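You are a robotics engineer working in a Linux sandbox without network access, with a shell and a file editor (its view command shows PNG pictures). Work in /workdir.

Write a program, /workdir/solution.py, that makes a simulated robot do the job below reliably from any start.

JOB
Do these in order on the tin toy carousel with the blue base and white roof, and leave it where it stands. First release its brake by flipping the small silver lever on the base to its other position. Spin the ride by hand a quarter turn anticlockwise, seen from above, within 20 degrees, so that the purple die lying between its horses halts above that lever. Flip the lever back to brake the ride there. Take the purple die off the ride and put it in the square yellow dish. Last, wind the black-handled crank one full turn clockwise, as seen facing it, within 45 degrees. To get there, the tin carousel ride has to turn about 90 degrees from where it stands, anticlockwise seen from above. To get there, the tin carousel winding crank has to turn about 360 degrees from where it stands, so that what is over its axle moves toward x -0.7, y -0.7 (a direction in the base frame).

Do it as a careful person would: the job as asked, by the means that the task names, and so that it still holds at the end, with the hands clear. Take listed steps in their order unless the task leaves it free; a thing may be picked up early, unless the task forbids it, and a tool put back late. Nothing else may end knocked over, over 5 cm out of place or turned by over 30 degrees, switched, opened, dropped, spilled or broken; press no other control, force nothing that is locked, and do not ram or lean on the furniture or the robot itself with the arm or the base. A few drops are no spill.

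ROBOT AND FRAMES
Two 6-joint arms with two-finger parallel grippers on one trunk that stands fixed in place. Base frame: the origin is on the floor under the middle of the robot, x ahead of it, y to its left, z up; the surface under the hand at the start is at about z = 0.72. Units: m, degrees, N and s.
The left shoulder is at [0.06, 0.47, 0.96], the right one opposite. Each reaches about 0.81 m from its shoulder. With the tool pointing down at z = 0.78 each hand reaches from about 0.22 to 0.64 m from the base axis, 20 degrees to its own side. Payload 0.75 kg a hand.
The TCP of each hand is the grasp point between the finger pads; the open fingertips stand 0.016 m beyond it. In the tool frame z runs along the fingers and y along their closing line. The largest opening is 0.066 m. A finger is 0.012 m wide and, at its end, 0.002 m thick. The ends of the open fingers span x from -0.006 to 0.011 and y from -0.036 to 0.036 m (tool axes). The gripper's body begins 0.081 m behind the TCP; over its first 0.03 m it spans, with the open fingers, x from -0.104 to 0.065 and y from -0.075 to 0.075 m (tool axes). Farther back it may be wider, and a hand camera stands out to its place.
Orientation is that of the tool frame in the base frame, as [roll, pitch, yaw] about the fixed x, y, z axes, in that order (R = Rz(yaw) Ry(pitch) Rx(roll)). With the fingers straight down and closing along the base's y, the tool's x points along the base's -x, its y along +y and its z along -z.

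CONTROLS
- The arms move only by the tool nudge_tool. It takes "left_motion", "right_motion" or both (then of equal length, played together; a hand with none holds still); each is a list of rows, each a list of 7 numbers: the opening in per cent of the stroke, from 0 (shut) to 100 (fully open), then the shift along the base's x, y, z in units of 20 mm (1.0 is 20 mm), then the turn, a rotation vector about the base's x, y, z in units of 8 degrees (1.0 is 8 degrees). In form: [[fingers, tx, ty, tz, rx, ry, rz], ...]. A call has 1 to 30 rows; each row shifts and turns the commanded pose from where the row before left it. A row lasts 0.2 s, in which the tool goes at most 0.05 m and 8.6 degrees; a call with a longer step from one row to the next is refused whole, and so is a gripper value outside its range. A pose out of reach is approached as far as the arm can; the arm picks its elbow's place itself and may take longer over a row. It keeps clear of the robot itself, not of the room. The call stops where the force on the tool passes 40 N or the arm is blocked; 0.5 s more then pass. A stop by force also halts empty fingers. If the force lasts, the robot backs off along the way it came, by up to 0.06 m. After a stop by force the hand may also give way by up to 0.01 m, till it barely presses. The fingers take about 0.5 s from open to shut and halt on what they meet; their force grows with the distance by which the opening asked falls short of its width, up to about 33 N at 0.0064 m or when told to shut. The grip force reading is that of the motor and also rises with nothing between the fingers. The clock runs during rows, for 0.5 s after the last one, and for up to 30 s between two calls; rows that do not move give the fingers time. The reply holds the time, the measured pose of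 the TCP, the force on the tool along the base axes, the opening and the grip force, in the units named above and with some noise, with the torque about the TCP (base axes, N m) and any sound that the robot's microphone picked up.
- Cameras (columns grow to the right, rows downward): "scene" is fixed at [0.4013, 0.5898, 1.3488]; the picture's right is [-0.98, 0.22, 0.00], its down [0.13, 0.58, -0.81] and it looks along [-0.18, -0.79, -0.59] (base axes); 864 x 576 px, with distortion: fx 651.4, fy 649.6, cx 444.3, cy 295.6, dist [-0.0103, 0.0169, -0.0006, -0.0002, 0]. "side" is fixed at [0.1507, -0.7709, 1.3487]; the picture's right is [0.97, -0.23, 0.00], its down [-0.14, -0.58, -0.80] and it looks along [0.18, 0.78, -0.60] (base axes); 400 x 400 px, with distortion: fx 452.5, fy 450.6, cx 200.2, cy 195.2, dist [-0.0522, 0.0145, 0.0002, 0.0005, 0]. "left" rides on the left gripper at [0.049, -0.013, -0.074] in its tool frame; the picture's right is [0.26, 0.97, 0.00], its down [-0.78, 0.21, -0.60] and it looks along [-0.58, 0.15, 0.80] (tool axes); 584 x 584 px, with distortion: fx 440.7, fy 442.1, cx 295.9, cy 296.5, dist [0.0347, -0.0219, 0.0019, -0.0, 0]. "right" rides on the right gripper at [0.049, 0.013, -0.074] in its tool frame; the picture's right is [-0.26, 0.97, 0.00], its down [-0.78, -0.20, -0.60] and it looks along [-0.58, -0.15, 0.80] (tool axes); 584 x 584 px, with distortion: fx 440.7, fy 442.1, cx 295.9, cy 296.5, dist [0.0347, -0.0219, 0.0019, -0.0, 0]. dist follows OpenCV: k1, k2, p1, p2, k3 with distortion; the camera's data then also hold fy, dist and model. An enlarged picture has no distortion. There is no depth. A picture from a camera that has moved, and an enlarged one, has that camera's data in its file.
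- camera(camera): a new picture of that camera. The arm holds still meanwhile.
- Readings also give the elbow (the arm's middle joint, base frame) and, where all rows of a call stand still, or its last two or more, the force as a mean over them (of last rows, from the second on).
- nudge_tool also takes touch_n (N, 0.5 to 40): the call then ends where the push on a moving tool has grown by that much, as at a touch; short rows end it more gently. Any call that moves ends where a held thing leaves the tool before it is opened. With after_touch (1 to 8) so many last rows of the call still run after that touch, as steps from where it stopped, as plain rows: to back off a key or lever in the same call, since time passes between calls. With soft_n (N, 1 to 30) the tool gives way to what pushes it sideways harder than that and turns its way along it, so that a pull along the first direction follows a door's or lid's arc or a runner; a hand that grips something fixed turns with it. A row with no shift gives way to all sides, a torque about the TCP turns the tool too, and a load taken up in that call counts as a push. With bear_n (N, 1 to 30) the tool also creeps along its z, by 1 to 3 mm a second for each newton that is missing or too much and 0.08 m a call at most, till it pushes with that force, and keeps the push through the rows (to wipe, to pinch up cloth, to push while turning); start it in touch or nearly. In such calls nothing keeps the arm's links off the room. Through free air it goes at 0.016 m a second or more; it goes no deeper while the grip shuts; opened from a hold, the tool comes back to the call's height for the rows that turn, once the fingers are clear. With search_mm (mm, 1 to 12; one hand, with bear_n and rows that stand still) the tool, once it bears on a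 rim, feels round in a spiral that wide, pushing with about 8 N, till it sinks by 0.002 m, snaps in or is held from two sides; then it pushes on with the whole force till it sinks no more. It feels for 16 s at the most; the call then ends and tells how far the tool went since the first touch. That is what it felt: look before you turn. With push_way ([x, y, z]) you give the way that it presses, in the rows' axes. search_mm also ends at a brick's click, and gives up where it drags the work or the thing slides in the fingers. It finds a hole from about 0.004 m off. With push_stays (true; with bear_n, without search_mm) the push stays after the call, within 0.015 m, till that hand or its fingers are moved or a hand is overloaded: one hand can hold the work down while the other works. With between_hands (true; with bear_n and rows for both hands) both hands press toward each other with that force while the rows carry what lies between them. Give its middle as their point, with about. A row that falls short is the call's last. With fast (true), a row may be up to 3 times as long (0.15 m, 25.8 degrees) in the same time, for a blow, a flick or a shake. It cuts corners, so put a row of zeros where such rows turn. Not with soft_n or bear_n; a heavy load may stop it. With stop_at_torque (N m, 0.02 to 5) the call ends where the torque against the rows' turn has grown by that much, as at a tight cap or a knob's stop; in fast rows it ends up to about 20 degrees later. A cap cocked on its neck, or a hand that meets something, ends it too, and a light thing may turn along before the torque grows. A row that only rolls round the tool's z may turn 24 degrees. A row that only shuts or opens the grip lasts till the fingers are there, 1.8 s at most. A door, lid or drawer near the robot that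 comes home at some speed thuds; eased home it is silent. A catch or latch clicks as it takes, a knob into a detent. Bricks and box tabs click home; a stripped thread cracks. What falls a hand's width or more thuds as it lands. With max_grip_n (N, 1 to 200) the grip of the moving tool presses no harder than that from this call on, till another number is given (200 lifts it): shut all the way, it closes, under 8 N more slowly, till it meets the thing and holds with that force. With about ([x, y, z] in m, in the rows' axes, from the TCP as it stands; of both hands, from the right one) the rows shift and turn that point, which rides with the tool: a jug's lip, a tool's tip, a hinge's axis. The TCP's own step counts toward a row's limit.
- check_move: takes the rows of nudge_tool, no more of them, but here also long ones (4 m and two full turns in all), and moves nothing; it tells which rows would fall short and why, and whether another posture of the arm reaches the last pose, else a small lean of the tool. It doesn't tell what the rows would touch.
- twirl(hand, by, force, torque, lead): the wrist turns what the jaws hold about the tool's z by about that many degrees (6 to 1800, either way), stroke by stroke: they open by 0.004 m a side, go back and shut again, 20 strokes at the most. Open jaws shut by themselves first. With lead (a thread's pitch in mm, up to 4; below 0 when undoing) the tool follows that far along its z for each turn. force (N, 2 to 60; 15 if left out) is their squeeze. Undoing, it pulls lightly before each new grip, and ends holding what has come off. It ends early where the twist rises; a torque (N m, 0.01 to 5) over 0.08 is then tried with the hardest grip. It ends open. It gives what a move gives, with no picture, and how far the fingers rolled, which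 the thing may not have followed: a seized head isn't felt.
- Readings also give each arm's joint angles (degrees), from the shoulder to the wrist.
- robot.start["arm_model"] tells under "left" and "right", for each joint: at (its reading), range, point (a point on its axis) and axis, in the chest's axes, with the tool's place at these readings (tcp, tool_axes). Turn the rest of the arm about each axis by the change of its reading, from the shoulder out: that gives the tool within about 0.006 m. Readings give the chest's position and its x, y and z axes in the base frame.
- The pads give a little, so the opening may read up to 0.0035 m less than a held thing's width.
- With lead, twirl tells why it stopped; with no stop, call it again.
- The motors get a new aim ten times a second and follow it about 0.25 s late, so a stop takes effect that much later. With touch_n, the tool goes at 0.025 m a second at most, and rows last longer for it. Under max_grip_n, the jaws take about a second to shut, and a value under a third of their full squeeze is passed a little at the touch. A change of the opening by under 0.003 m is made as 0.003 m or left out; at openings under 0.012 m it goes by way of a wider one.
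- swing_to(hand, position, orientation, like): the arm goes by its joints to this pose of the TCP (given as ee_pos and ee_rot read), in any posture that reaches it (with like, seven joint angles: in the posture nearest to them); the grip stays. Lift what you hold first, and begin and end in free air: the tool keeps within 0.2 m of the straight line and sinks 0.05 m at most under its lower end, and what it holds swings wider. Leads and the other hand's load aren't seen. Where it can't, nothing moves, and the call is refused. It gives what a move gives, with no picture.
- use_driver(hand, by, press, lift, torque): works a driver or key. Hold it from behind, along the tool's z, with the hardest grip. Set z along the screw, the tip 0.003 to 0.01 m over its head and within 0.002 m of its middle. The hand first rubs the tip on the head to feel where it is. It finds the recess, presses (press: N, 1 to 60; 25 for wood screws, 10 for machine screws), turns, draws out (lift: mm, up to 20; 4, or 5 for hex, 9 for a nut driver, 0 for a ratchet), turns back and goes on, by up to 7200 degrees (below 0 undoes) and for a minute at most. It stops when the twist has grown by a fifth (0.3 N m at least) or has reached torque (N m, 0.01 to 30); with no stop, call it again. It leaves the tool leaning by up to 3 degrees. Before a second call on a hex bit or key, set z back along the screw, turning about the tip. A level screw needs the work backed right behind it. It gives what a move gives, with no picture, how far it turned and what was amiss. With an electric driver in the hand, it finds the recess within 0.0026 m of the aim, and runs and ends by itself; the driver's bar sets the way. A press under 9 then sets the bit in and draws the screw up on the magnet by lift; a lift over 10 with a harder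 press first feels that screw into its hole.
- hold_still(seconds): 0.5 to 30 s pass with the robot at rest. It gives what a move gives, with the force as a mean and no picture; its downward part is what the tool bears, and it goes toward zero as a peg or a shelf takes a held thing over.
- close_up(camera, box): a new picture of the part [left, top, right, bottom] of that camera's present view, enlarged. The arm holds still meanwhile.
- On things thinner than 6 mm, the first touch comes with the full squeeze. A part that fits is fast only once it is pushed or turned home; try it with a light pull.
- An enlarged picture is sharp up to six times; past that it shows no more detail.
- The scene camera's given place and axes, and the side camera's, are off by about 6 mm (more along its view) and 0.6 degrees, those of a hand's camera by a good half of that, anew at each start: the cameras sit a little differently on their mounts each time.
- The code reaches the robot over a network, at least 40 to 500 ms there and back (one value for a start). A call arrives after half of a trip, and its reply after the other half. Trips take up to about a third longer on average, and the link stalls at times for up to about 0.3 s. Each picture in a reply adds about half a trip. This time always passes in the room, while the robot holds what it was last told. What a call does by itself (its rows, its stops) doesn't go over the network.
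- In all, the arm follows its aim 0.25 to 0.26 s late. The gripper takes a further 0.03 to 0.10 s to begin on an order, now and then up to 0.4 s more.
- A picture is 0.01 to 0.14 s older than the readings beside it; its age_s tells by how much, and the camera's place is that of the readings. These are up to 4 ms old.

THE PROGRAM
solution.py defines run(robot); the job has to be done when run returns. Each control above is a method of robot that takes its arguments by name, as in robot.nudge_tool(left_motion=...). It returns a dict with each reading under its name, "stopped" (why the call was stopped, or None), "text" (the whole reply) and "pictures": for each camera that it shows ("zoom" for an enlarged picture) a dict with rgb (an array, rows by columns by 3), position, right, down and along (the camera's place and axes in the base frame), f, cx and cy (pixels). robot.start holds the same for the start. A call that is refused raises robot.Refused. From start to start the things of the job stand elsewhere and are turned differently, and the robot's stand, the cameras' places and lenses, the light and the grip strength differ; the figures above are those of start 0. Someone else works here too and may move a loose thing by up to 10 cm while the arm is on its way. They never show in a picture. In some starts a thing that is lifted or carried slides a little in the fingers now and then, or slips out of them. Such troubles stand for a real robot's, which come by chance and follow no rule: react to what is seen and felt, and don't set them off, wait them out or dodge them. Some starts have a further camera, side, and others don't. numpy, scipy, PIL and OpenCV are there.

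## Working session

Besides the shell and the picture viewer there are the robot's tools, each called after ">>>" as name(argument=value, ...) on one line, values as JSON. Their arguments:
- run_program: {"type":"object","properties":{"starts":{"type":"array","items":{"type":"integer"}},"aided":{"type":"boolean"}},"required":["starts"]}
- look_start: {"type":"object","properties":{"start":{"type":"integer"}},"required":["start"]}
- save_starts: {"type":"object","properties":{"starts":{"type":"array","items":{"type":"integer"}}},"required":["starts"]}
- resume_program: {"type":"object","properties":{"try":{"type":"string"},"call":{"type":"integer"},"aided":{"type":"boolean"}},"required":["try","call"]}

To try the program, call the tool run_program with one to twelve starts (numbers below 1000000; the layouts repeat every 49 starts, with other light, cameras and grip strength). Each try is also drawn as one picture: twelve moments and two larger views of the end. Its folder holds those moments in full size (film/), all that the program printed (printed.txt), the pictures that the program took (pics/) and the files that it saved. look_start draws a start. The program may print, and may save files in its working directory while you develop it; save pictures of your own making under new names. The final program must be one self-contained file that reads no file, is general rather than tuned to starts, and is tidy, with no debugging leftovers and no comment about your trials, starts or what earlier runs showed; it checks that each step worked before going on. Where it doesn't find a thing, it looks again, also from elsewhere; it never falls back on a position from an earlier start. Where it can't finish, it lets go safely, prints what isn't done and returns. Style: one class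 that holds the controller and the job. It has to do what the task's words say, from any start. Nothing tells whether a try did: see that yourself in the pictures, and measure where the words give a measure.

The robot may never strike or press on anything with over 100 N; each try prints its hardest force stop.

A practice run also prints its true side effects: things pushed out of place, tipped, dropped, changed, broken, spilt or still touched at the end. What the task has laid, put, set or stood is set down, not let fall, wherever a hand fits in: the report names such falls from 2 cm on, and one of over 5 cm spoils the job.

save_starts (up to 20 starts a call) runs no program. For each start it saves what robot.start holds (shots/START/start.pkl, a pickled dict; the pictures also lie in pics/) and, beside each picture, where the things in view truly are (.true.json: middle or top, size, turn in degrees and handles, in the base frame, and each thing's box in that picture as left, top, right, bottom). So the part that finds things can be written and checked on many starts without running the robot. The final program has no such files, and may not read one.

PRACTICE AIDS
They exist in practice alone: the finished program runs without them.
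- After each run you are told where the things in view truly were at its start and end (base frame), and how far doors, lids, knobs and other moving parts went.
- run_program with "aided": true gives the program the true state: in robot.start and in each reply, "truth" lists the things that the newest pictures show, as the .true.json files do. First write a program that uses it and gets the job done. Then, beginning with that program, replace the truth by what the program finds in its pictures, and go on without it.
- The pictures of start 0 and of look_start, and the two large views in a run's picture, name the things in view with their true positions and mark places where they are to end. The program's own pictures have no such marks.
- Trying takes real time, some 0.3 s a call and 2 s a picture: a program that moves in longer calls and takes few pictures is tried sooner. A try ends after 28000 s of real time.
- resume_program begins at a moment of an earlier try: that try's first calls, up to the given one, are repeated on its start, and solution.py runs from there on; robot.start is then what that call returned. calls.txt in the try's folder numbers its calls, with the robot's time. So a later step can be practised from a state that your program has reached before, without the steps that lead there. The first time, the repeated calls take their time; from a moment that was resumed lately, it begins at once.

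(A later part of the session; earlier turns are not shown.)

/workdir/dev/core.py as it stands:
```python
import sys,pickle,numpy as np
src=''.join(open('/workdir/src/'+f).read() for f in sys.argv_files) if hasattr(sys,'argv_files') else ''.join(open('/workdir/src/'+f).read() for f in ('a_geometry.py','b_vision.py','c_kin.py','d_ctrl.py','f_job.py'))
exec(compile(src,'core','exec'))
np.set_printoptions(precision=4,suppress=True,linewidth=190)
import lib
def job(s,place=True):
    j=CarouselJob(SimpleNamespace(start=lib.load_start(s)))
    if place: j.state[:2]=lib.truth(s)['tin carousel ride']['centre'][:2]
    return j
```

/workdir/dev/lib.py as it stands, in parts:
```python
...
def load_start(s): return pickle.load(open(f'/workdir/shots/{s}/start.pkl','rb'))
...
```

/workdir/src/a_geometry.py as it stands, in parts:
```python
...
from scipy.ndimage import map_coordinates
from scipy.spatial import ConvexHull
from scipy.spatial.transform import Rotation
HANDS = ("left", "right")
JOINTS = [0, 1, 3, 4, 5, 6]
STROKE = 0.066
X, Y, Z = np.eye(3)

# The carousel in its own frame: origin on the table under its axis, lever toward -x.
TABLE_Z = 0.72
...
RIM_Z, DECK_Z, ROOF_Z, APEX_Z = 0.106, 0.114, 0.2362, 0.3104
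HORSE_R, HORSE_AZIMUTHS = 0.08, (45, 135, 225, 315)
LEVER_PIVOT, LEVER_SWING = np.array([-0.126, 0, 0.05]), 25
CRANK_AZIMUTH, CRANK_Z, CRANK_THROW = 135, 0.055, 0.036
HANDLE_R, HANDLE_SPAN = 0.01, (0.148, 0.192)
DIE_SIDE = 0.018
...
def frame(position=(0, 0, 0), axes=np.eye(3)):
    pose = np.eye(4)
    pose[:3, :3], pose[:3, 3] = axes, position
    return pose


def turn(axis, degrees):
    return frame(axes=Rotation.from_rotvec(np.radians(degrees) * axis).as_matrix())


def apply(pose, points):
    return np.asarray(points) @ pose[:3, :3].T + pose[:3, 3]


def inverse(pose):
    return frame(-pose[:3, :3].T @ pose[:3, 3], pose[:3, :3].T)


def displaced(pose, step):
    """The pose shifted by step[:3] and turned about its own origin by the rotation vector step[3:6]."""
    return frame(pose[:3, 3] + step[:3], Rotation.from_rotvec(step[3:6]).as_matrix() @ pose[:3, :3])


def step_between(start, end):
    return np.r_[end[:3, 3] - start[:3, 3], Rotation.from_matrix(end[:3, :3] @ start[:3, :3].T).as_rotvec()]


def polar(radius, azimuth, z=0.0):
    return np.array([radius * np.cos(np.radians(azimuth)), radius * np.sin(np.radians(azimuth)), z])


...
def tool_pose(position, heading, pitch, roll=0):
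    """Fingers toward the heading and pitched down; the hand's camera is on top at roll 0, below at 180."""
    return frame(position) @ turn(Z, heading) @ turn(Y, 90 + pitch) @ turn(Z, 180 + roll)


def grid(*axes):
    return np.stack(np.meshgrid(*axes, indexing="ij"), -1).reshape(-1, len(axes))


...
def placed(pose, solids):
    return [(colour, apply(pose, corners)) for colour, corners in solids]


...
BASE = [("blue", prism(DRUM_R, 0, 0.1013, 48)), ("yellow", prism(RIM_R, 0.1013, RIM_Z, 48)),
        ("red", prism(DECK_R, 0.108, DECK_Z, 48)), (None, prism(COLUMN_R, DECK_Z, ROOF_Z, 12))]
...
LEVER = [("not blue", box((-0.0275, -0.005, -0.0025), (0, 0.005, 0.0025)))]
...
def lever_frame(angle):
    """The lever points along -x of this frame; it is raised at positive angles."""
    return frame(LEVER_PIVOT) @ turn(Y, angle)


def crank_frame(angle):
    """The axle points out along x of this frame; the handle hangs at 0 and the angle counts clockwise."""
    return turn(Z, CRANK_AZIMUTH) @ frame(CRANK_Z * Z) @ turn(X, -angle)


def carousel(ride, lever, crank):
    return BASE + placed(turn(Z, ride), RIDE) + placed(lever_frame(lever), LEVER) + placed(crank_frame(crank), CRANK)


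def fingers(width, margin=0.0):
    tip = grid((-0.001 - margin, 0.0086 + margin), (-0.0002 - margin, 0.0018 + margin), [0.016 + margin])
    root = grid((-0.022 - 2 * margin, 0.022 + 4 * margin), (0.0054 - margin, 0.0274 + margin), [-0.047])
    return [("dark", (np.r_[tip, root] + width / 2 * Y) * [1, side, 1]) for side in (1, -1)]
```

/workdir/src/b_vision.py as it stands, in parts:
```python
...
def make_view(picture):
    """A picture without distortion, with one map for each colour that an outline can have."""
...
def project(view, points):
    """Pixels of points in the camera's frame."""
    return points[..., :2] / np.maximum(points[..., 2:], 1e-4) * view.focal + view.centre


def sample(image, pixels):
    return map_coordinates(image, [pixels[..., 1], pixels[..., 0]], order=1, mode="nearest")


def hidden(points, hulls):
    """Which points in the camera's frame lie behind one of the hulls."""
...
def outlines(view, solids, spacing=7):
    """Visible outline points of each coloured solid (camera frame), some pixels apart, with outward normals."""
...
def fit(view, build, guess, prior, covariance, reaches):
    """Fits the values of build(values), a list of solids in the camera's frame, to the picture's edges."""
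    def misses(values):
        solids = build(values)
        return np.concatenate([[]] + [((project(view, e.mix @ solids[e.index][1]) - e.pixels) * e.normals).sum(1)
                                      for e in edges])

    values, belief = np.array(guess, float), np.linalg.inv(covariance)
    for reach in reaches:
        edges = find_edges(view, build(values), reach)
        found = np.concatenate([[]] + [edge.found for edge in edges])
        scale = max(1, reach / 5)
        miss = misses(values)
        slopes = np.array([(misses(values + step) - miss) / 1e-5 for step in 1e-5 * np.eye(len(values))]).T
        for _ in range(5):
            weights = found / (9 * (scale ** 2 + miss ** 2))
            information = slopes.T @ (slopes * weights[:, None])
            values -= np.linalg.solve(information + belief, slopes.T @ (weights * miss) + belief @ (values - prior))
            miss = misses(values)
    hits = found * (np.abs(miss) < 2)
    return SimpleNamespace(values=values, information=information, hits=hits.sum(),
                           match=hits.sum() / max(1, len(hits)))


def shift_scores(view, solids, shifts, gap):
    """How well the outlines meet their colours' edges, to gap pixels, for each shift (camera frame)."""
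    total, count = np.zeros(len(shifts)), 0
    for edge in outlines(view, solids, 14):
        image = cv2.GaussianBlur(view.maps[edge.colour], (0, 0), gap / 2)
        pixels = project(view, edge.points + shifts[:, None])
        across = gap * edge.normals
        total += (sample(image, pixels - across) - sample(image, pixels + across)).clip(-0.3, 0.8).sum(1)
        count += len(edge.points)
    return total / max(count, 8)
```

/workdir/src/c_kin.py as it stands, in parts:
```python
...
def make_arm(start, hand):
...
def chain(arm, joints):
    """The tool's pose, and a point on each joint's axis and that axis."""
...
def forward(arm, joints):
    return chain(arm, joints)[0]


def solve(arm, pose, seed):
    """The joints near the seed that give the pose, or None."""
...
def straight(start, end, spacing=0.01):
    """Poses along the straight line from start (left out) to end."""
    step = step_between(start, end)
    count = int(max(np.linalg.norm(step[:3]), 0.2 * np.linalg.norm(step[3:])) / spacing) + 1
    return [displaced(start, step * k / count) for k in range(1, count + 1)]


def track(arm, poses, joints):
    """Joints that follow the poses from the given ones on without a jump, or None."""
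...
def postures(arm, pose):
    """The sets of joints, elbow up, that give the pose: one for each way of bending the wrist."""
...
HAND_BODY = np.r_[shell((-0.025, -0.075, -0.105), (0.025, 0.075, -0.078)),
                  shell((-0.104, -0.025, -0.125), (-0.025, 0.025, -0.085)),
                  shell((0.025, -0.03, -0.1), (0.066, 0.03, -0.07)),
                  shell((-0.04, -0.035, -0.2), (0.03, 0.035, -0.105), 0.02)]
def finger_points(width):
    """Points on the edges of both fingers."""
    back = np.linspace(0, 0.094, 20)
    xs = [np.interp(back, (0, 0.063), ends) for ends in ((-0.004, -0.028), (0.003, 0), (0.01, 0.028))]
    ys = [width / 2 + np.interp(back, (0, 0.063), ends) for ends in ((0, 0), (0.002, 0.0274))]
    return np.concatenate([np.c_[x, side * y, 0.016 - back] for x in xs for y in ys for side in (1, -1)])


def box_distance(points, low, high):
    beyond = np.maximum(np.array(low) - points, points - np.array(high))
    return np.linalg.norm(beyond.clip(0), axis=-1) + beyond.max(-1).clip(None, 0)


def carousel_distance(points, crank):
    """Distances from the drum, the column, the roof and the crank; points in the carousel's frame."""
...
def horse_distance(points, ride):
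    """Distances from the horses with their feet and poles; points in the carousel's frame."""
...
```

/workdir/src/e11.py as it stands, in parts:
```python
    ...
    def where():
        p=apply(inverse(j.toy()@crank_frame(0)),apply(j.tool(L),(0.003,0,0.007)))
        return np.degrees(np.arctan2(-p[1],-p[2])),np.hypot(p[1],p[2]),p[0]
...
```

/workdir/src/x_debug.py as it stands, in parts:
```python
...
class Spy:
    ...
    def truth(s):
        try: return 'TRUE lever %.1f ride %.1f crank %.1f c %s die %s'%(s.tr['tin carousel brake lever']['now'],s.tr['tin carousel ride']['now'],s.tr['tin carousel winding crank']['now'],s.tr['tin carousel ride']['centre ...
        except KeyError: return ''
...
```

View /workdir/dev/o.png

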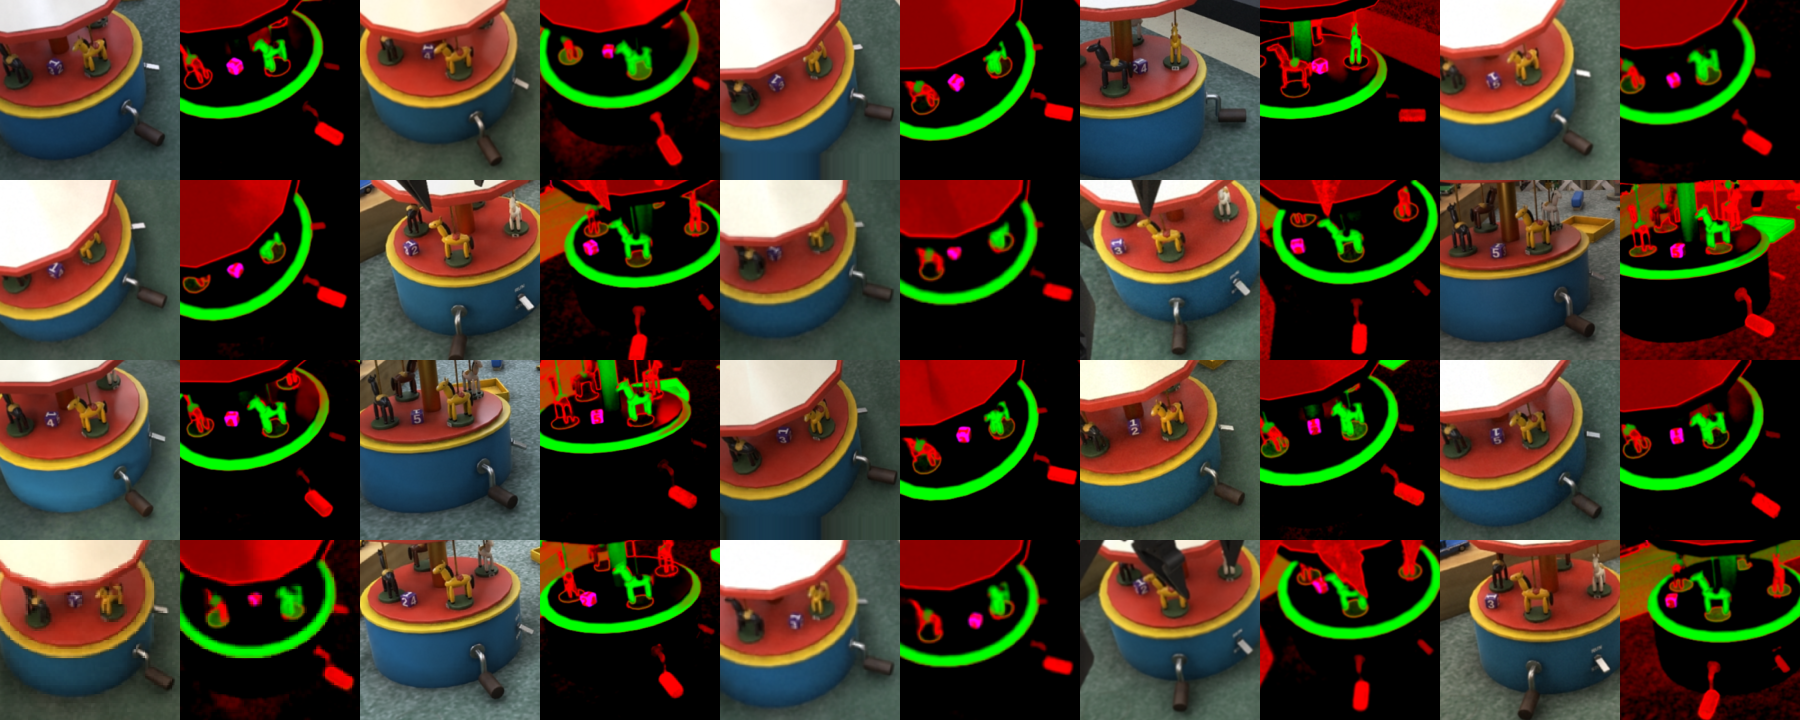

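```bash
cd /workdir/src; mkdir -p old; cp d_ctrl.py f_job.py x_debug.py b_vision.py c_kin.py old/; 
python3 - <<'E'
s=open('a_geometry.py').read()
s=s.replace("from scipy.spatial import ConvexHull","from scipy.spatial import ConvexHull, cKDTree")
s=s.replace("HANDLE_R, HANDLE_SPAN = 0.01,","HANDLE_R, HANDLE_SPAN = 0.0107,")
s=s.replace('''def grid(*axes):''','''def pad_pose(point, heading, pitch, roll, depth):
    """The tool pose that has the point midway between the pads, that far behind the fingertips."""
    return tool_pose(point, heading, pitch, roll) @ frame((-PAD_X, 0, depth - TIP_Z))


def pad_point(pose, depth):
    return apply(pose, (PAD_X, 0, TIP_Z - depth))


def grid(*axes):''')
s=s.replace("STROKE = 0.066\n","STROKE, PAD_X, TIP_Z = 0.066, 0.003, 0.016\n")
s=s.replace('''def carousel(ride, lever, crank):''','''def carousel(lever, ride, crank):''')
s=s.replace('''def fingers(width''','''def unlit(solids):
    """The solids as things that only hide others."""
    return [(None, corners) for _, corners in solids]


def fingers(width''')
open('a_geometry.py','w').write(s)

s=open('b_vision.py').read()
i=s.index("def shift_scores")
s=s[:i]+'''def shift_scores(view, solids, shifts, gap, spacing=14):
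    """How well the outlines meet their colours' edges, to gap pixels, for each shift (camera frame)."""
    total, count, blurred = np.zeros(len(shifts)), 0, {}
    for edge in outlines(view, solids, spacing):
        if edge.colour not in blurred:
            blurred[edge.colour] = cv2.GaussianBlur(view.maps[edge.colour], (0, 0), gap / 2)
        pixels = project(view, edge.points + shifts[:, None])
        inner, outer = (sample(blurred[edge.colour], pixels + side * gap * edge.normals) for side in (-1, 1))
        total += (inner - outer).clip(-0.3, 0.8).sum(1)
        count += len(edge.points)
    return total / max(count, 8)


def scan(view, build, values, gap=3):
    """The outline's score for each of the values; build(value) gives solids in the frame of the view's pose."""
    return np.array([shift_scores(view, placed(inverse(view.pose), build(value)), np.zeros((1, 3)), gap, 5)[0]
                     for value in values])


def in_sight(view, points, solids=()):
    """The pixels of those points that the picture shows, in front of the solids."""
    points = apply(inverse(view.pose), points)
    hulls = [ConvexHull(corners) for _, corners in placed(inverse(view.pose), solids) + view.covers]
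    pixels = project(view, points)
    return pixels[(points[:, 2] > 0.02) & (pixels > 3).all(1) & (pixels < view.size - 4).all(1) & ~hidden(points, hulls)]


def spot(view, shape, height, allowed, others):
    """The pose of a square thing that lies flat at that height and at an allowed place, or None."""
    colour, corners = shape[0]
    to_camera = inverse(view.pose)

    def pose(values):
        return frame(values[:3]) @ turn(Z, values[3])

    def build(values):
        return placed(to_camera @ pose(values), shape) + covers

    covers = placed(to_camera, unlit(others))
    mask = cv2.morphologyEx(np.uint8(view.maps[colour] > 0.5), cv2.MORPH_CLOSE, np.ones((5, 5), np.uint8))
    _, _, blobs, centres = cv2.connectedComponentsWithStats(mask)
    fits = []
    for blob in 1 + np.argsort(-blobs[1:, cv2.CC_STAT_AREA])[:20]:
        ray = view.pose[:3, :3] @ np.r_[(centres[blob] - view.centre) / view.focal, 1]
        depth = (height + corners[:, 2].mean() - view.pose[2, 3]) / min(ray[2], -1e-3)
        point = np.r_[(view.pose[:3, 3] + depth * ray)[:2], height]
        if depth < 0.03 or not allowed(point):
            continue
        area = ConvexHull(project(view, apply(to_camera, corners + point))).volume
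        if 0.25 < blobs[blob, cv2.CC_STAT_AREA] / area < 1.6:
            spread = np.diag(np.array([np.ptp(corners[:, 0]), np.ptp(corners[:, 0]), 0.002, 60]) ** 2)
            reaches = [int(np.clip(share * np.sqrt(area), 3, 40)) for share in (0.3, 0.2, 0.1, 0.05)]
            fits += [fit(view, build, np.r_[point, yaw], np.r_[point, yaw], spread, reaches) for yaw in (0, 22, 45, 67)]
    fits = [result for result in fits if result.match > 0.45 and result.hits >= 4]
    return pose(max(fits, key=lambda result: result.match * (1 - 0.2 * result.scatter)).values) if fits else None

'''
s=s.replace('''    return SimpleNamespace(values=values, information=information, hits=hits.sum(),
                           match=hits.sum() / max(1, len(hits)))''','''    return SimpleNamespace(values=values, information=information, points=len(hits), hits=hits.sum(),
                           match=hits.sum() / max(1, len(hits)), scatter=np.abs(miss) @ hits / max(1, hits.sum()))''')
open('b_vision.py','w').write(s)

s=open('c_kin.py').read()
s=s.replace('''def box_distance(''','''def link_points(arm, joints):
    """Points along the middle of the arm from above the elbow to the wrist."""
    points = chain(arm, joints)[1]
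    return np.r_[np.linspace(points[1], points[2], 4)[2:], np.linspace(points[2], points[4], 12)]


def box_distance(''')
open('c_kin.py','w').write(s)
E
cat > d_ctrl.py <<'E'
class Unfinished(Exception):
    """A try at a step has failed."""


class CarouselJob:
    """The controller of both arms and the job. Poses are in the carousel's frame unless said otherwise."""

    PARK = np.radians([10, -25, 105, 0, 100, 10])
    LEADS = np.radians([[-0.1, -1.8, -0.9, -0.2, -0.1, -0.2], [0.1, 0.0, 0.0, 0.2, 0.1, 0.2]])
    LEARNING = np.array([0.3, 0.9, 0.7, 0.15, 0.25, 0.15])
    STIFFNESS = np.array([150, 150, 150, 90, 90, 90])
    YAW, RIDE, CRANK = 3, 4, 5

    def __init__(self, robot):
        self.robot = robot
        self.arms = {hand: make_arm(robot.start, hand) for hand in HANDS}
        self.left, self.right = self.arms.values()
        self.fixed_cameras = [name for name in ("scene", "side") if name in robot.start["pictures"]]
        self.read(robot.start)
        # The estimate: the carousel's x, y, z and yaw, the angles of its ride and its crank,
        # then for each arm six joint offsets and the seat of its camera.
        self.state = np.zeros(30)
        arm_spread = np.r_[np.radians([1.2, 1, 1, 3, 2, 3.5]), [0.004] * 3, [0.006] * 3]
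        self.covariance = np.diag(np.r_[0, 0, 0.003, 0, 3, 3, arm_spread, arm_spread] ** 2)
        self.lever, self.die, self.dish = -LEVER_SWING, None, None
        self.located, self.setbacks, self.random = False, 0, np.random.default_rng(0)
        for index, arm in enumerate(self.arms.values()):
            arm.offsets, arm.seat = slice(6 + 12 * index, 12 + 12 * index), slice(12 + 12 * index, 18 + 12 * index)
            arm.home, arm.command, arm.opening, arm.leads = arm.joints, arm.joints, arm.width, self.LEADS.copy()
            arm.other, arm.way_out, arm.parked, arm.calibrated = self.arms[HANDS[1 - index]], [], False, False
            arm.view = make_view(robot.start["pictures"][arm.hand])
            self.seat_camera(arm)

    @property
    def ride(self):
        return self.state[self.RIDE]

    @property
    def crank(self):
        return self.state[self.CRANK]

    def toy(self, state=None):
        """The carousel's frame in the base frame."""
        x, y, z, yaw = (self.state if state is None else state)[:4]
        return frame((x, y, TABLE_Z + z)) @ turn(Z, yaw)

    def solids(self):
        return carousel(self.lever, self.ride, self.crank)

    def doubt(self, shift=0.0, yaw=0.0, ride=0.0, crank=0.0):
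        """Widens the estimate's spread, after something may have moved."""
        self.covariance[:6, :6] += np.diag(np.array([shift, shift, 0, yaw, ride, crank]) ** 2)

    # ------------------------------------------------------------ moving

    def read(self, reply):
        self.reply = reply
        for hand, arm in self.arms.items():
            arm.joints = np.radians(reply[f"{hand}_joint angles"])[JOINTS]
            axes = Rotation.from_euler("xyz", reply[f"{hand}_ee_rot"], degrees=True).as_matrix()
            self.refine_joints(arm, frame(reply[f"{hand}_ee_pos"], axes), 0.005)
            arm.width = reply[f"{hand}_gripper_width"]

    @staticmethod
    def refine_joints(arm, reading, limit):
        """The tool's pose is read more finely than the joints are."""
        arm.reading, finer = reading, solve(arm, reading, arm.joints)
        if finer is not None and np.abs(finer - arm.joints).max() < limit:
            arm.joints = finer

    def true_joints(self, arm):
        return arm.joints + self.state[arm.offsets]

    def tool(self, arm):
        """Where the tool truly is."""
        return inverse(self.toy()) @ forward(arm, self.true_joints(arm))

    def send(self, arm, commands, pause=2, **options):
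        """Plays a list of motor commands, split into rows that the robot takes. Tells whether all of them ran."""
        rows = []
        for command in commands:
            start, poses = arm.command, [forward(arm, arm.command)]
            size = step_between(poses[0], forward(arm, command))
            count = int(max(np.linalg.norm(size[:3]) / 0.04, np.linalg.norm(size[3:]) / 0.13)) + 1
            poses += [forward(arm, start + (command - start) * k / count) for k in range(1, count + 1)]
            rows += [step_between(a, b) / np.repeat([0.02, np.radians(8)], 3) for a, b in zip(poses, poses[1:])]
            arm.command = command
        percent = float(np.clip(100 * arm.opening / STROKE, 0, 100))
        rows = [[percent, *row.tolist()] for row in rows + [np.zeros(6)] * pause]
        for first in range(0, len(rows), 30):
            self.read(self.robot.nudge_tool(**{f"{arm.hand}_motion": rows[first:first + 30]}, **options))
            if self.reply["stopped"]:
                arm.command = arm.joints
                return False
        return True

    def grip(self, arm, opening, force=200):
        arm.opening = opening
        self.send(arm, [], pause=5, max_grip_n=force)

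    def follow(self, arm, poses, pushes=None):
        """Goes through the poses, pushing with the given forces. Tells whether it got through.

        Each motor is led by as much as friction and weight hold it back; free moves refine these leads.
        """
        path = track(arm, [self.toy() @ pose for pose in poses], self.true_joints(arm))
        if path is None:
            raise Unfinished(f"the {arm.hand} arm can't reach")
        commands, here, lead, way = [], arm.joints, np.clip(arm.command - arm.joints, *arm.leads), np.zeros(6)
        for index, joints in enumerate(path):
            step = joints - self.state[arm.offsets] - here
            moving = np.abs(step) > 0.001
            here, way = here + moving * step, np.where(moving, np.sign(step), way)
            lead = np.where(moving, np.where(way > 0, arm.leads[1], arm.leads[0]), lead)
            commands.append(here + lead)
            if pushes is not None:
                tool, points, axes = chain(arm, joints)
                commands[-1] += np.cross(axes, tool[:3, 3] - points) @ self.toy()[:3, :3] @ pushes[index] / self.STIFFNESS
        done = self.send(arm, commands)
        if done and pushes is None:
            change = self.LEARNING * np.clip(here - arm.joints, -0.03, 0.03)
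            arm.leads += change * np.array([way < 0, way > 0]) + 0.4 * change * np.array([way > 0, way < 0])
            arm.leads = np.sort(np.clip(arm.leads, self.LEADS - 0.03, self.LEADS + 0.03), axis=0)
        return done

    def glide(self, arm, pose, tolerance=0.002, spacing=0.01):
        """Moves the tool along a straight line and corrects what is left of the way."""
        for poses in [straight(self.tool(arm), pose, spacing)] + [[pose]] * 3:
            if not self.follow(arm, poses):
                raise Unfinished(f"the {arm.hand} hand was stopped")
            error = step_between(self.tool(arm), pose)
            distance = np.linalg.norm(error[:3])
            if distance < tolerance and np.linalg.norm(error[3:]) < 0.01 + 5 * tolerance:
                return
        if distance > tolerance + 0.004:
            raise Unfinished(f"the {arm.hand} hand is held back")

    def swing(self, arm, joints):
        """Goes by the joints to true joint positions."""
        start = self.true_joints(arm)
        count = int(np.abs(joints - start).max() / 1.2) + 1
        lead = np.where(joints > start, arm.leads[1], arm.leads[0])
        arm.parked = False
        for stop in np.linspace(start, joints, count + 1)[1:]:
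            command = stop - self.state[arm.offsets] + lead
            pose = forward(arm, command)
            self.read(self.robot.swing_to(
                hand=arm.hand, position=pose[:3, 3].tolist(), like=np.insert(np.degrees(command), 2, 0).tolist(),
                orientation=Rotation.from_matrix(pose[:3, :3]).as_euler("xyz", degrees=True).tolist()))
            if self.reply["stopped"] or np.abs(command - arm.joints)[:3].max() > 0.12:
                arm.command = arm.joints
                raise Unfinished(f"the {arm.hand} arm was stopped on its way")
            arm.command = command

    # ------------------------------------------------------------ planning

    def surroundings(self, arm, crank=True):
        """A function that gives the distances of points from all that this arm must keep clear of."""
        toy, other = self.toy(), arm.other
        hand = cKDTree(apply(self.tool(other), np.r_[HAND_BODY, finger_points(other.opening)]))
        links = cKDTree(apply(inverse(toy), link_points(other, self.true_joints(other))))

        def distances(points):
            return np.min([points[:, 2], box_distance(apply(toy, points), *ROBOT_STAND),
                           carousel_distance(points, self.crank if crank else None), horse_distance(points, self.ride),
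                           hand.query(points, distance_upper_bound=0.1)[0] - 0.025,
                           links.query(points, distance_upper_bound=0.15)[0] - 0.06], 0)

        return distances

    @staticmethod
    def hand_room(distances, poses, opening):
        """The least distances of the hand's body and of its fingers from the surroundings."""
        return [distances(np.concatenate([apply(pose, points) for pose in poses])).min()
                for points in (HAND_BODY, finger_points(opening))]

    def link_room(self, arm, distances, joints):
        return distances(apply(inverse(self.toy()), link_points(arm, joints))).min() - LINK_R

    def travel(self, arm, goal):
        """Swings to true joint positions, by way of up to two others where the direct way isn't clear."""
        start, distances = self.true_joints(arm), self.surroundings(arm)

        def room(joints):
            pose = inverse(self.toy()) @ forward(arm, joints)
            return min(self.link_room(arm, distances, joints), *self.hand_room(distances, [pose], arm.opening))

        def clear(first, second):
            return all(room(joints) >= min([0.04] + [gap - 0.003 + 0.04 * np.abs(joints - end).max() for end, gap in ends])
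                       for joints in np.linspace(first, second, int(np.abs(second - first).max() / 0.08) + 3)[1:-1])

        ends = [(joints, room(joints)) for joints in (start, goal)]
        for attempt in range(300):
            shares = [(), (0.5,), (0.15,), (0.85,), (0.15, 0.85)][attempt and 1 + (attempt - 1) % 4]
            size = min(1, 0.25 + attempt / 40)
            stops = [start + (goal - start) * share + size * self.random.normal((0, -0.4, 0.1, 0, 0, 0), 0.2)
                     for share in shares] + [goal]
            inside = all((arm.limits[:, 0] < stop).all() and (stop < arm.limits[:, 1]).all() for stop in stops)
            if inside and all(clear(first, second) for first, second in zip([start] + stops, stops)):
                for stop in stops:
                    self.swing(arm, stop)
                return
        raise Unfinished(f"there is no clear way for the {arm.hand} arm")

    def choose(self, arm, plans):
        """The best of some plans that the arm can carry out, with the joints at its first pose, or None.

        A plan has a list of tool poses and a merit, in metres of clearance. Stretched or straight joints
        and long swings count against it; after setbacks chance has a say, so that other plans get tried.
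        """
        best, distances = None, self.surroundings(arm)
        for plan in plans:
            plan.merit += self.random.normal(0, 0.0004 * self.setbacks)
        for plan in sorted(plans, key=lambda plan: -plan.merit):
            if best and plan.merit < best.score + 0.002:
                break
            poses = [self.toy() @ pose for ends in zip(plan.poses, plan.poses[1:]) for pose in straight(*ends, 0.025)]
            for joints in postures(arm, self.toy() @ plan.poses[0]):
                path = track(arm, poses, joints)
                if path is None:
                    continue
                path = np.array([joints] + path)
                slack = np.min([path - arm.limits[:, 0], arm.limits[:, 1] - path])
                score = plan.merit - (0.04 * max(0, 0.45 - np.abs(path[:, 4]).min()) + 0.04 * max(0, 0.25 - slack)
                                      + 0.02 * max(0, 0.9 - path[:, 2].min())
                                      + 0.0004 * np.abs(joints - self.true_joints(arm)).sum())
                if ((not best or score > best.score)
                        and min(self.link_room(arm, distances, joints) for joints in path[::2]) > 0.01):
                    best = SimpleNamespace(**vars(plan), score=score, joints=joints)
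        return best

    def begin(self, arm, plan):
        """Takes the hand to a plan's first pose."""
        if plan is None:
            raise Unfinished(f"the {arm.hand} hand finds no way to its work")
        if plan.opening != arm.opening:
            self.grip(arm, plan.opening)
        self.travel(arm, plan.joints)

    def back_out(self, arm):
        """Leaves a tight place by the way that was noted on going in."""
        while arm.way_out:
            try:
                self.follow(arm, straight(self.tool(arm), arm.way_out.pop(0), 0.012))
            except Unfinished:
                continue

    def park(self, arm):
        self.back_out(arm)
        if not arm.parked:
            (self.travel if self.located else self.swing)(arm, self.PARK)
            arm.parked = True

    def face(self, arm, target, distance, azimuths, elevations, marks=None):
        """Brings the hand's camera to look at a point, with the marks in sight if it can. Tells whether it got there."""
        aim = frame(arm.mount[:3, 3], Rotation.align_vectors([arm.mount[:3, :3] @ (0, -0.22, 1)], [Z])[0].as_matrix())
        marks, distances, plans = [target] if marks is None else marks, self.surroundings(arm), []
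        for azimuth, elevation, roll in grid(azimuths, elevations, range(0, 360, 45)):
            pose = tool_pose(target, azimuth + 180, elevation, roll) @ frame(-distance * Z) @ inverse(aim)
            room = min(self.hand_room(distances, [pose], arm.opening))
            view = SimpleNamespace(**{**vars(arm.view), "pose": pose @ arm.mount, "covers": self.covers(arm, 0.004)})
            if room > 0.025:
                merit = 0.2 * min(room, 0.05) + 0.04 * len(in_sight(view, marks)) / len(marks)
                plans.append(SimpleNamespace(poses=[pose], merit=merit))
        plan = self.choose(arm, plans)
        if plan:
            self.travel(arm, plan.joints)
        return plan is not None

    # ------------------------------------------------------------ seeing

    def mount(self, arm, state):
        return displaced(arm.mount, state[arm.seat])

    def covers(self, arm, margin):
        """The fingers in the frame of the hand's camera."""
        return placed(inverse(self.mount(arm, self.state)), fingers(arm.width, margin))

    def camera_pose(self, arm, state):
        return inverse(self.toy(state)) @ forward(arm, arm.joints + state[arm.offsets]) @ self.mount(arm, state)

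    def seat_camera(self, arm):
        """Finds from the fingers' outlines where the camera sits on the hand."""
        arm.mount = inverse(arm.reading) @ arm.view.pose

        def build(seat):
            return placed(inverse(frame(seat) @ arm.mount), fingers(arm.width))

        span = np.linspace(-0.009, 0.009, 13)
        seats = grid(span, span, span[::2])
        guess = seats[np.argmax(shift_scores(arm.view, build(np.zeros(3)), -seats @ arm.mount[:3, :3], 5))]
        result = fit(arm.view, build, guess, np.zeros(3), 0.004 ** 2 * np.eye(3), (12, 8, 5))
        if result.match > 0.4:
            index = np.arange(3) + arm.seat.start
            self.state[index] = result.values
            self.covariance[index, index] = 0.0007 ** 2

    def take_view(self, camera):
        view = make_view(self.robot.camera(camera=camera)["pictures"][camera])
        if camera in self.arms:
            arm = self.arms[camera]
            self.refine_joints(arm, view.pose @ inverse(arm.mount), 0.02)
            view.pose, view.covers = self.camera_pose(arm, self.state), self.covers(arm, 0.002)
        else:
            view.pose = inverse(self.toy()) @ view.pose
        return view

    def sight(self, arm, state):
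        """The camera's pose, and how that pose and the angles of ride and crank change with the estimate."""
        pose = self.camera_pose(arm, state)
        slopes = np.array([step_between(pose, self.camera_pose(arm, state + step)) / 1e-5
                           for step in 1e-5 * np.eye(len(state))]).T
        return pose, np.r_[slopes, np.eye(len(state))[[self.RIDE, self.CRANK]]]

    def look(self, arm):
        """Fits the carousel to a new picture of the hand's camera and refines the estimate with it."""
        view = self.take_view(arm.hand)
        self.doubt(0.0005, 0.15, 0.1, 0.1)
        self.covariance[arm.offsets, arm.offsets] += 0.002 ** 2 * np.eye(6)
        noise = np.diag(np.repeat([0.0004, 0.0015, 0.7], [3, 3, 2]) ** 2)
        pose, slopes = self.sight(arm, self.state)
        spread = 2 * slopes @ self.covariance @ slopes.T + 9 * noise

        def build(values):
            solids = carousel(self.lever, self.ride + values[6], self.crank + values[7])
            return placed(inverse(displaced(pose, values)), solids)

        span = np.linspace(-1, 1, 13) * min(0.045, 2 * np.sqrt(np.diag(spread)[:3].max()))
        shifts = grid(span, span, span[::2])
        shift = shifts[np.argmax(shift_scores(view, build(np.zeros(8)), shifts, 6))]
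        result = fit(view, build, np.r_[-pose[:3, :3] @ shift, np.zeros(5)], np.zeros(8), spread, (30, 20, 12, 8, 5))
        view.result = result
        if result.points < 30:
            return view
        if result.match < 0.45:
            self.located = False
            raise Unfinished("the carousel isn't where it was")
        seen = displaced(pose, result.values)
        error = np.linalg.inv(result.information + np.diag([1.0] * 6 + [1e-4] * 2)) + noise
        state = self.state
        for _ in range(3):
            pose, slopes = self.sight(arm, state)
            gain = self.covariance @ slopes.T @ np.linalg.inv(slopes @ self.covariance @ slopes.T + error)
            miss = np.r_[step_between(pose, seen), result.values[6:]]
            miss[:6] += slopes[:6] @ (state - self.state)
            state = self.state + gain @ miss
        self.state, self.covariance = state, self.covariance - gain @ slopes @ self.covariance
        view.pose = self.camera_pose(arm, state)
        return view

    def search(self, view):
        """Looks for the carousel all over a picture and takes its place from there. Tells whether it is found."""
        to_camera = inverse(self.toy() @ view.pose)
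        span = np.linspace(-0.1, 0.1, 21)
        shifts, fits = grid(span, span, [0, ], [0]), []

        def build(values):
            return placed(to_camera @ self.toy(values), self.solids())

        def refit(guess, reaches):
            return fit(view, build, guess, guess, np.diag(np.array([0.03, 0.03, 0.005, 3]) ** 2), reaches)

        for middle in grid((0.42, 0.62), (-0.2, 0, 0.2), [0], [self.state[self.YAW]]):
            scores = shift_scores(view, build(middle), shifts[:, :3] @ to_camera[:3, :3].T, 6)
            fits.append((scores.max(), middle + shifts[np.argmax(scores)]))
        best = max((refit(guess, (16, 10, 6)) for _, guess in sorted(fits, key=lambda pair: -pair[0])[:3]),
                   key=lambda result: result.hits * result.match)
        turns = np.arange(-40, 41, 4)
        scores = scan(view, lambda yaw: placed(view.pose, build(best.values + (0, 0, 0, yaw))), turns)
        best = refit(best.values + (0, 0, 0, turns[np.argmax(scores - 0.0005 * np.abs(turns))]), (6, 4))
        view.result = best
        if best.match < 0.5 or best.hits < 60:
            return False
        self.state[[0, 1, self.YAW]] = best.values[[0, 1, 3]]
        self.doubt(0.012, 3)
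        return True

    def locate(self):
        """Finds the carousel with a fixed camera, or else with a hand's camera from high above."""
        for arm in self.arms.values():
            self.park(arm)
        for camera in self.fixed_cameras + list(HANDS):
            if camera in self.arms:
                self.swing(self.arms[camera], self.arms[camera].home)
            found = self.search(self.take_view(camera))
            if camera in self.arms:
                self.park(self.arms[camera])
            if found:
                self.located, self.left.calibrated, self.right.calibrated = True, False, False
                return
        raise Unfinished("the carousel isn't to be seen")

    def survey(self, arm):
        """Looks at the whole carousel from the front and reads off its lever, its ride and its crank."""
        self.back_out(arm)
        if not self.located:
            self.locate()
        if not arm.other.way_out:
            self.park(arm.other)
        marks = [polar(0.155, 180, 0.03), polar(0.155, 180, 0.07), polar(0.195, CRANK_AZIMUTH, 0.01), polar(0.12, 200, 0),
                 *[polar(0.1, azimuth, z) for azimuth in (110, 180, 250) for z in (0.11, 0.18)], polar(0.12, 180, 0.25)]
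        azimuths = (150, 165, 180) if arm is self.left else (175, 190, 205)
        if not self.face(arm, polar(0.03, 165, 0.11), 0.35, azimuths, (18, 28), marks):
            raise Unfinished(f"the {arm.hand} hand gets no view of the carousel")
        self.read_parts(self.look(arm))
        arm.calibrated = True
        return self.look(arm)

    def read_parts(self, view):
        """Tries all the positions of the lever, the crank and the ride against a picture."""
        behind = unlit(BASE)
        levers = (-LEVER_SWING, LEVER_SWING)
        view.lever_scores = scan(view, lambda angle: placed(lever_frame(angle), LEVER) + behind, levers, 2)
        self.lever = levers[np.argmax(view.lever_scores)]
        cranks = self.crank + np.arange(-180, 180, 6)
        view.crank_scores = scores = scan(view, lambda angle: placed(crank_frame(angle), CRANK) + behind, cranks)
        crank = cranks[np.argmax(scores - 0.0005 * np.abs(cranks - self.crank))]
        rides = self.ride + np.arange(-45, 45, 3)
        view.ride_scores = scan(view, lambda angle: placed(turn(Z, angle), RIDE) + behind, rides)
        rides = rides[np.argmax(view.ride_scores)] + np.array([0, 90, -90, 180])
        flank = grid([HORSE_R], np.linspace(-0.012, 0.012, 5), (0.152, 0.158))
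        view.quarter_scores = scores = [sum(sample(view.maps[colour], in_sight(view, apply(turn(Z, ride + azimuth), flank), BASE)).sum()
                      for azimuth, colour in HORSE_COLOURS) for ride in rides]
        ride = rides[np.argmax(scores + np.array([2, 0, 0, 0]))]
        for index, angle, step in ((self.RIDE, ride, 3), (self.CRANK, crank, 6)):
            if abs(angle - self.state[index]) > 1.5 * step:
                self.state[index] = angle
                self.covariance[index, index] += (2 * step) ** 2

E
python3 - <<'E'
s=open('/workdir/src/a_geometry.py').read()
s=s.replace("HORSE_R, HORSE_AZIMUTHS = 0.08, (45, 135, 225, 315)\n","HORSE_R, HORSE_AZIMUTHS, HORSE_COLOURS = 0.08, (45, 135, 225, 315), ((135, \"yellow\"), (225, \"white\"))\n")
s=s.replace("X, Y, Z = np.eye(3)\n","LINK_R, ROBOT_STAND = 0.04, ((-1, -1, 0), (0.185, 1, 0.83))\nX, Y, Z = np.eye(3)\n")
open('/workdir/src/a_geometry.py','w').write(s)
E
echo > f_job.py
cat > ../dev/t20.py <<'E'
from core import *
import time
for s in range(0,39):
    j=job(s,False); st=lib.load_start(s); tr=lib.truth(s); c=np.array(tr['tin carousel ride']['centre'][:2]); out=''
    for cam in ('scene','side','left','right'):
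        if cam not in st['pictures']: out+=' '*36; continue
        j.state[:4]=0
        v=make_view(st['pictures'][cam]); v.pose=inverse(j.toy())@v.pose
        if cam in j.arms: v.covers=j.covers(j.arms[cam],.002)
        ok=j.search(v); r=v.result
        out+=' %s%s m%.2f h%3d e%4.0f %4.0f y%4.0f |'%(cam[:2],'+' if ok else '-',r.match,r.hits,*((r.values[:2]-c)*1e3),r.values[3])
    print(s,out,flush=True)
E
cd ../dev; time python3 t20.py
```

```text
0  sc+ m0.81 h318 e  -0    2 y   0 | si+ m0.76 h184 e  -1   -7 y  -1 | le+ m0.80 h219 e  12   31 y   7 | ri- m0.43 h103 e  16  -11 y  -2 |
1  sc+ m0.80 h297 e -10   -7 y  -1 | si+ m0.82 h190 e  -4    4 y  -0 | le+ m0.63 h148 e  -8    1 y   2 | ri+ m0.61 h166 e   6  -21 y  -6 |
2  sc+ m0.78 h249 e   5   -9 y   0 | si+ m0.87 h219 e   6   -3 y  -0 | le+ m0.72 h191 e   5   -3 y   1 | ri+ m0.56 h144 e  -5  -13 y   0 |
3  sc+ m0.84 h301 e   8    3 y  -0 | si+ m0.80 h152 e  -2   -7 y   0 | le+ m0.82 h198 e  -5  -10 y  -3 | ri- m0.44 h119 e -10  -16 y   2 |
4  sc+ m0.82 h325 e  -7   -3 y  -1 | si+ m0.79 h162 e   6  -14 y   0 | le+ m0.56 h134 e  -5  -13 y   2 | ri- m0.47 h 81 e -19    9 y  -4 |
5  sc+ m0.87 h320 e   3  -10 y  -0 | si+ m0.87 h149 e  -3    2 y   0 | le+ m0.62 h144 e  14   -1 y  -1 | ri+ m0.83 h129 e  -5    6 y   2 |
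6  sc+ m0.92 h368 e  -3   -3 y   0 | si+ m0.85 h188 e  -1    4 y   1 | le- m0.49 h120 e  17    9 y  -2 | ri+ m0.54 h177 e  -9    1 y  -1 |
7  sc+ m0.54 h201 e   1   -4 y   0 | si+ m0.91 h127 e   8   -1 y  -0 | le- m0.35 h 84 e  17   12 y  -5 | ri- m0.49 h143 e -17   19 y   1 |
8  sc+ m0.76 h223 e  15    8 y  -0 | si+ m0.88 h176 e   2  -13 y   0 | le+ m0.55 h129 e  12   11 y   0 | ri+ m0.82 h212 e  -1    1 y   1 |
9  sc+ m0.79 h220 e   3    4 y  -0 | si+ m0.81 h193 e  14  -10 y  -0 | le+ m0.80 h151 e  10    2 y   3 | ri- m0.45 h 95 e  38  -13 y  -4 |
10  sc+ m0.85 h324 e   2   -5 y  -1 | si+ m0.76 h178 e   1   -1 y  -0 | le+ m0.63 h137 e   5    6 y   4 | ri+ m0.53 h127 e  -7   26 y   0 |
11  sc+ m0.77 h234 e   0   -0 y   0 | si+ m0.89 h221 e   5    2 y   0 | le+ m0.53 h136 e -14    7 y   2 | ri- m0.43 h 86 e   1  -10 y   1 |
12  sc+ m0.77 h273 e  -7    0 y   0 | si+ m0.77 h164 e   3   -2 y  -0 | le+ m0.56 h177 e  -1    2 y  -4 | ri- m0.49 h100 e  -3   22 y -20 |
13  sc+ m0.58 h171 e -18    5 y   0 | si+ m0.86 h212 e   3  -14 y  -0 | le- m0.44 h 90 e  18  -22 y   2 | ri+ m0.78 h235 e  -1   -1 y  -2 |
14  sc+ m0.79 h185 e -10  -11 y   1 | si+ m0.78 h186 e   3    5 y  -0 | le+ m0.59 h153 e   8    4 y  -5 | ri+ m0.51 h146 e -22    9 y   1 |
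15  sc+ m0.56 h174 e   0    1 y  -1 | si+ m0.77 h101 e  -0   -3 y   0 | le+ m0.55 h154 e -20  -12 y  -6 | ri+ m0.56 h175 e   6    7 y  -0 |
16  sc+ m0.73 h278 e   4   -0 y  -1 | si+ m0.80 h184 e  -1   -1 y  -0 | le+ m0.57 h162 e  12   -2 y   4 | ri+ m0.60 h124 e -18   25 y   2 |
17  sc+ m0.66 h173 e   2   -7 y  -1 | si+ m0.71 h164 e   5   -4 y  -0 | le+ m0.87 h226 e -15  -14 y  -4 | ri+ m0.54 h105 e  -5   18 y   6 |
18  sc+ m0.87 h342 e   2    1 y   0 | si+ m0.80 h115 e   6   -6 y   1 | le+ m0.58 h137 e   6   -6 y  -4 | ri- m0.39 h116 e  16    8 y   6 |
19  sc+ m0.81 h239 e  12   -1 y  -0 | si+ m0.87 h198 e  11  -10 y   0 | le+ m0.64 h216 e  12   23 y   3 | ri+ m0.76 h 78 e  -9    2 y -41 |
20  sc+ m0.82 h350 e   3   -2 y  -0 | si+ m0.74 h124 e  -3    4 y  -0 | le+ m0.55 h127 e  13    8 y  -1 | ri+ m0.65 h130 e  14   -4 y  -3 |
21  sc+ m0.82 h315 e  -2   -4 y  -0 | si+ m0.86 h176 e  15   -6 y   0 | le+ m0.71 h172 e  -4  -11 y  -2 | ri+ m0.67 h159 e  -5    4 y   3 |
22  sc+ m0.87 h355 e  -2   -4 y   1 | si+ m0.87 h204 e  -1   15 y   0 | le+ m0.99 h102 e  10  -18 y   0 | ri+ m0.54 h141 e  -9  -11 y  -3 |
23  sc+ m0.84 h327 e  -1   -3 y  -0 | si+ m0.70 h170 e  -2    5 y  -1 | le+ m0.57 h138 e   8    4 y   4 | ri- m0.36 h 92 e   1    9 y  -4 |
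24  sc+ m0.81 h326 e  -8    1 y   0 | si+ m0.80 h166 e   0   -2 y  -1 | le+ m0.55 h133 e   4   -9 y   0 | ri+ m0.64 h109 e   9    6 y   0 |
25  sc+ m0.69 h207 e   3    2 y  -1 | si+ m0.84 h204 e  -1    8 y   0 | le+ m0.51 h125 e   1   10 y  -2 | ri+ m0.83 h285 e  -7    3 y   1 |
26  sc+ m0.81 h331 e   4   -1 y  -0 | si+ m0.72 h122 e   5    3 y  -0 | le+ m0.52 h 78 e  32    1 y  -2 | ri+ m0.72 h170 e  -2    4 y   3 |
27  sc+ m0.85 h242 e -11    5 y   1 | si+ m0.88 h210 e  -2   -5 y   0 | le+ m0.52 h128 e  21    3 y  -2 | ri- m0.38 h 72 e  -9    7 y  -3 |
28  sc+ m0.78 h310 e   2   12 y  -0 | si+ m0.85 h144 e  -1    9 y   0 | le+ m0.55 h138 e -16  -11 y   1 | ri- m0.44 h124 e  12  -21 y   2 |
29  sc+ m0.81 h235 e  -9   -3 y   1 | si+ m0.81 h189 e  -0    1 y   0 | le+ m0.61 h118 e -12  -10 y   1 | ri+ m0.59 h155 e   8   -8 y  -3 |
30  sc+ m0.78 h186 e -19   -1 y  -0 | si+ m0.90 h207 e   6   -2 y  -0 | le- m0.45 h109 e  14   10 y   9 | ri+ m0.70 h143 e  -0   -4 y  11 |
31  sc+ m0.80 h301 e   5   -2 y   0 | si+ m0.81 h170 e   5    5 y  -0 | le+ m0.56 h113 e   2  -16 y  -1 | ri+ m0.71 h138 e   7    8 y   1 |
32  sc+ m0.88 h331 e  -3   -2 y   0 | si- m0.43 h 83 e  -5   -6 y  -0 | le- m0.47 h133 e   3  -23 y  -4 | ri+ m0.52 h177 e   1  -17 y  -2 |
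33  sc+ m0.82 h243 e  14   -2 y   0 | si+ m0.87 h202 e  -0    2 y  -0 | le+ m0.83 h215 e  -7  -11 y  -4 | ri+ m0.59 h177 e -15   10 y   1 |
34  sc+ m0.81 h192 e  -4    3 y   0 | si+ m0.79 h187 e  -2    1 y   0 | le+ m0.51 h138 e  11   11 y  -1 | ri- m0.40 h 89 e  31    2 y  -3 |
35  sc+ m0.70 h202 e  -6  -21 y   0 | si+ m0.76 h147 e  -7   -4 y  -0 | le+ m0.58 h151 e  -2  -13 y   0 | ri+ m0.50 h129 e   5   -7 y   2 |
36  sc+ m0.59 h189 e  10  -10 y   0 | si+ m0.79 h184 e  -0    1 y  -1 | le+ m0.62 h149 e   7  -12 y  -2 | ri+ m0.63 h209 e  13    4 y   0 |
37  sc+ m0.84 h253 e   0  -12 y  -0 | si+ m0.74 h146 e  -3    0 y   0 | le+ m0.78 h236 e  -9   -4 y  -1 | ri+ m0.54 h122 e -17  -10 y   1 |
38  sc+ m0.85 h298 e  -6   -2 y  -1 | si+ m0.52 h119 e   6   10 y  -0 | le- m0.25 h 58 e   9   -8 y  11 | ri+ m0.54 h150 e   2   -6 y   2 |
real	2m8.639s
user	2m2.807s
sys	0m1.699s
```

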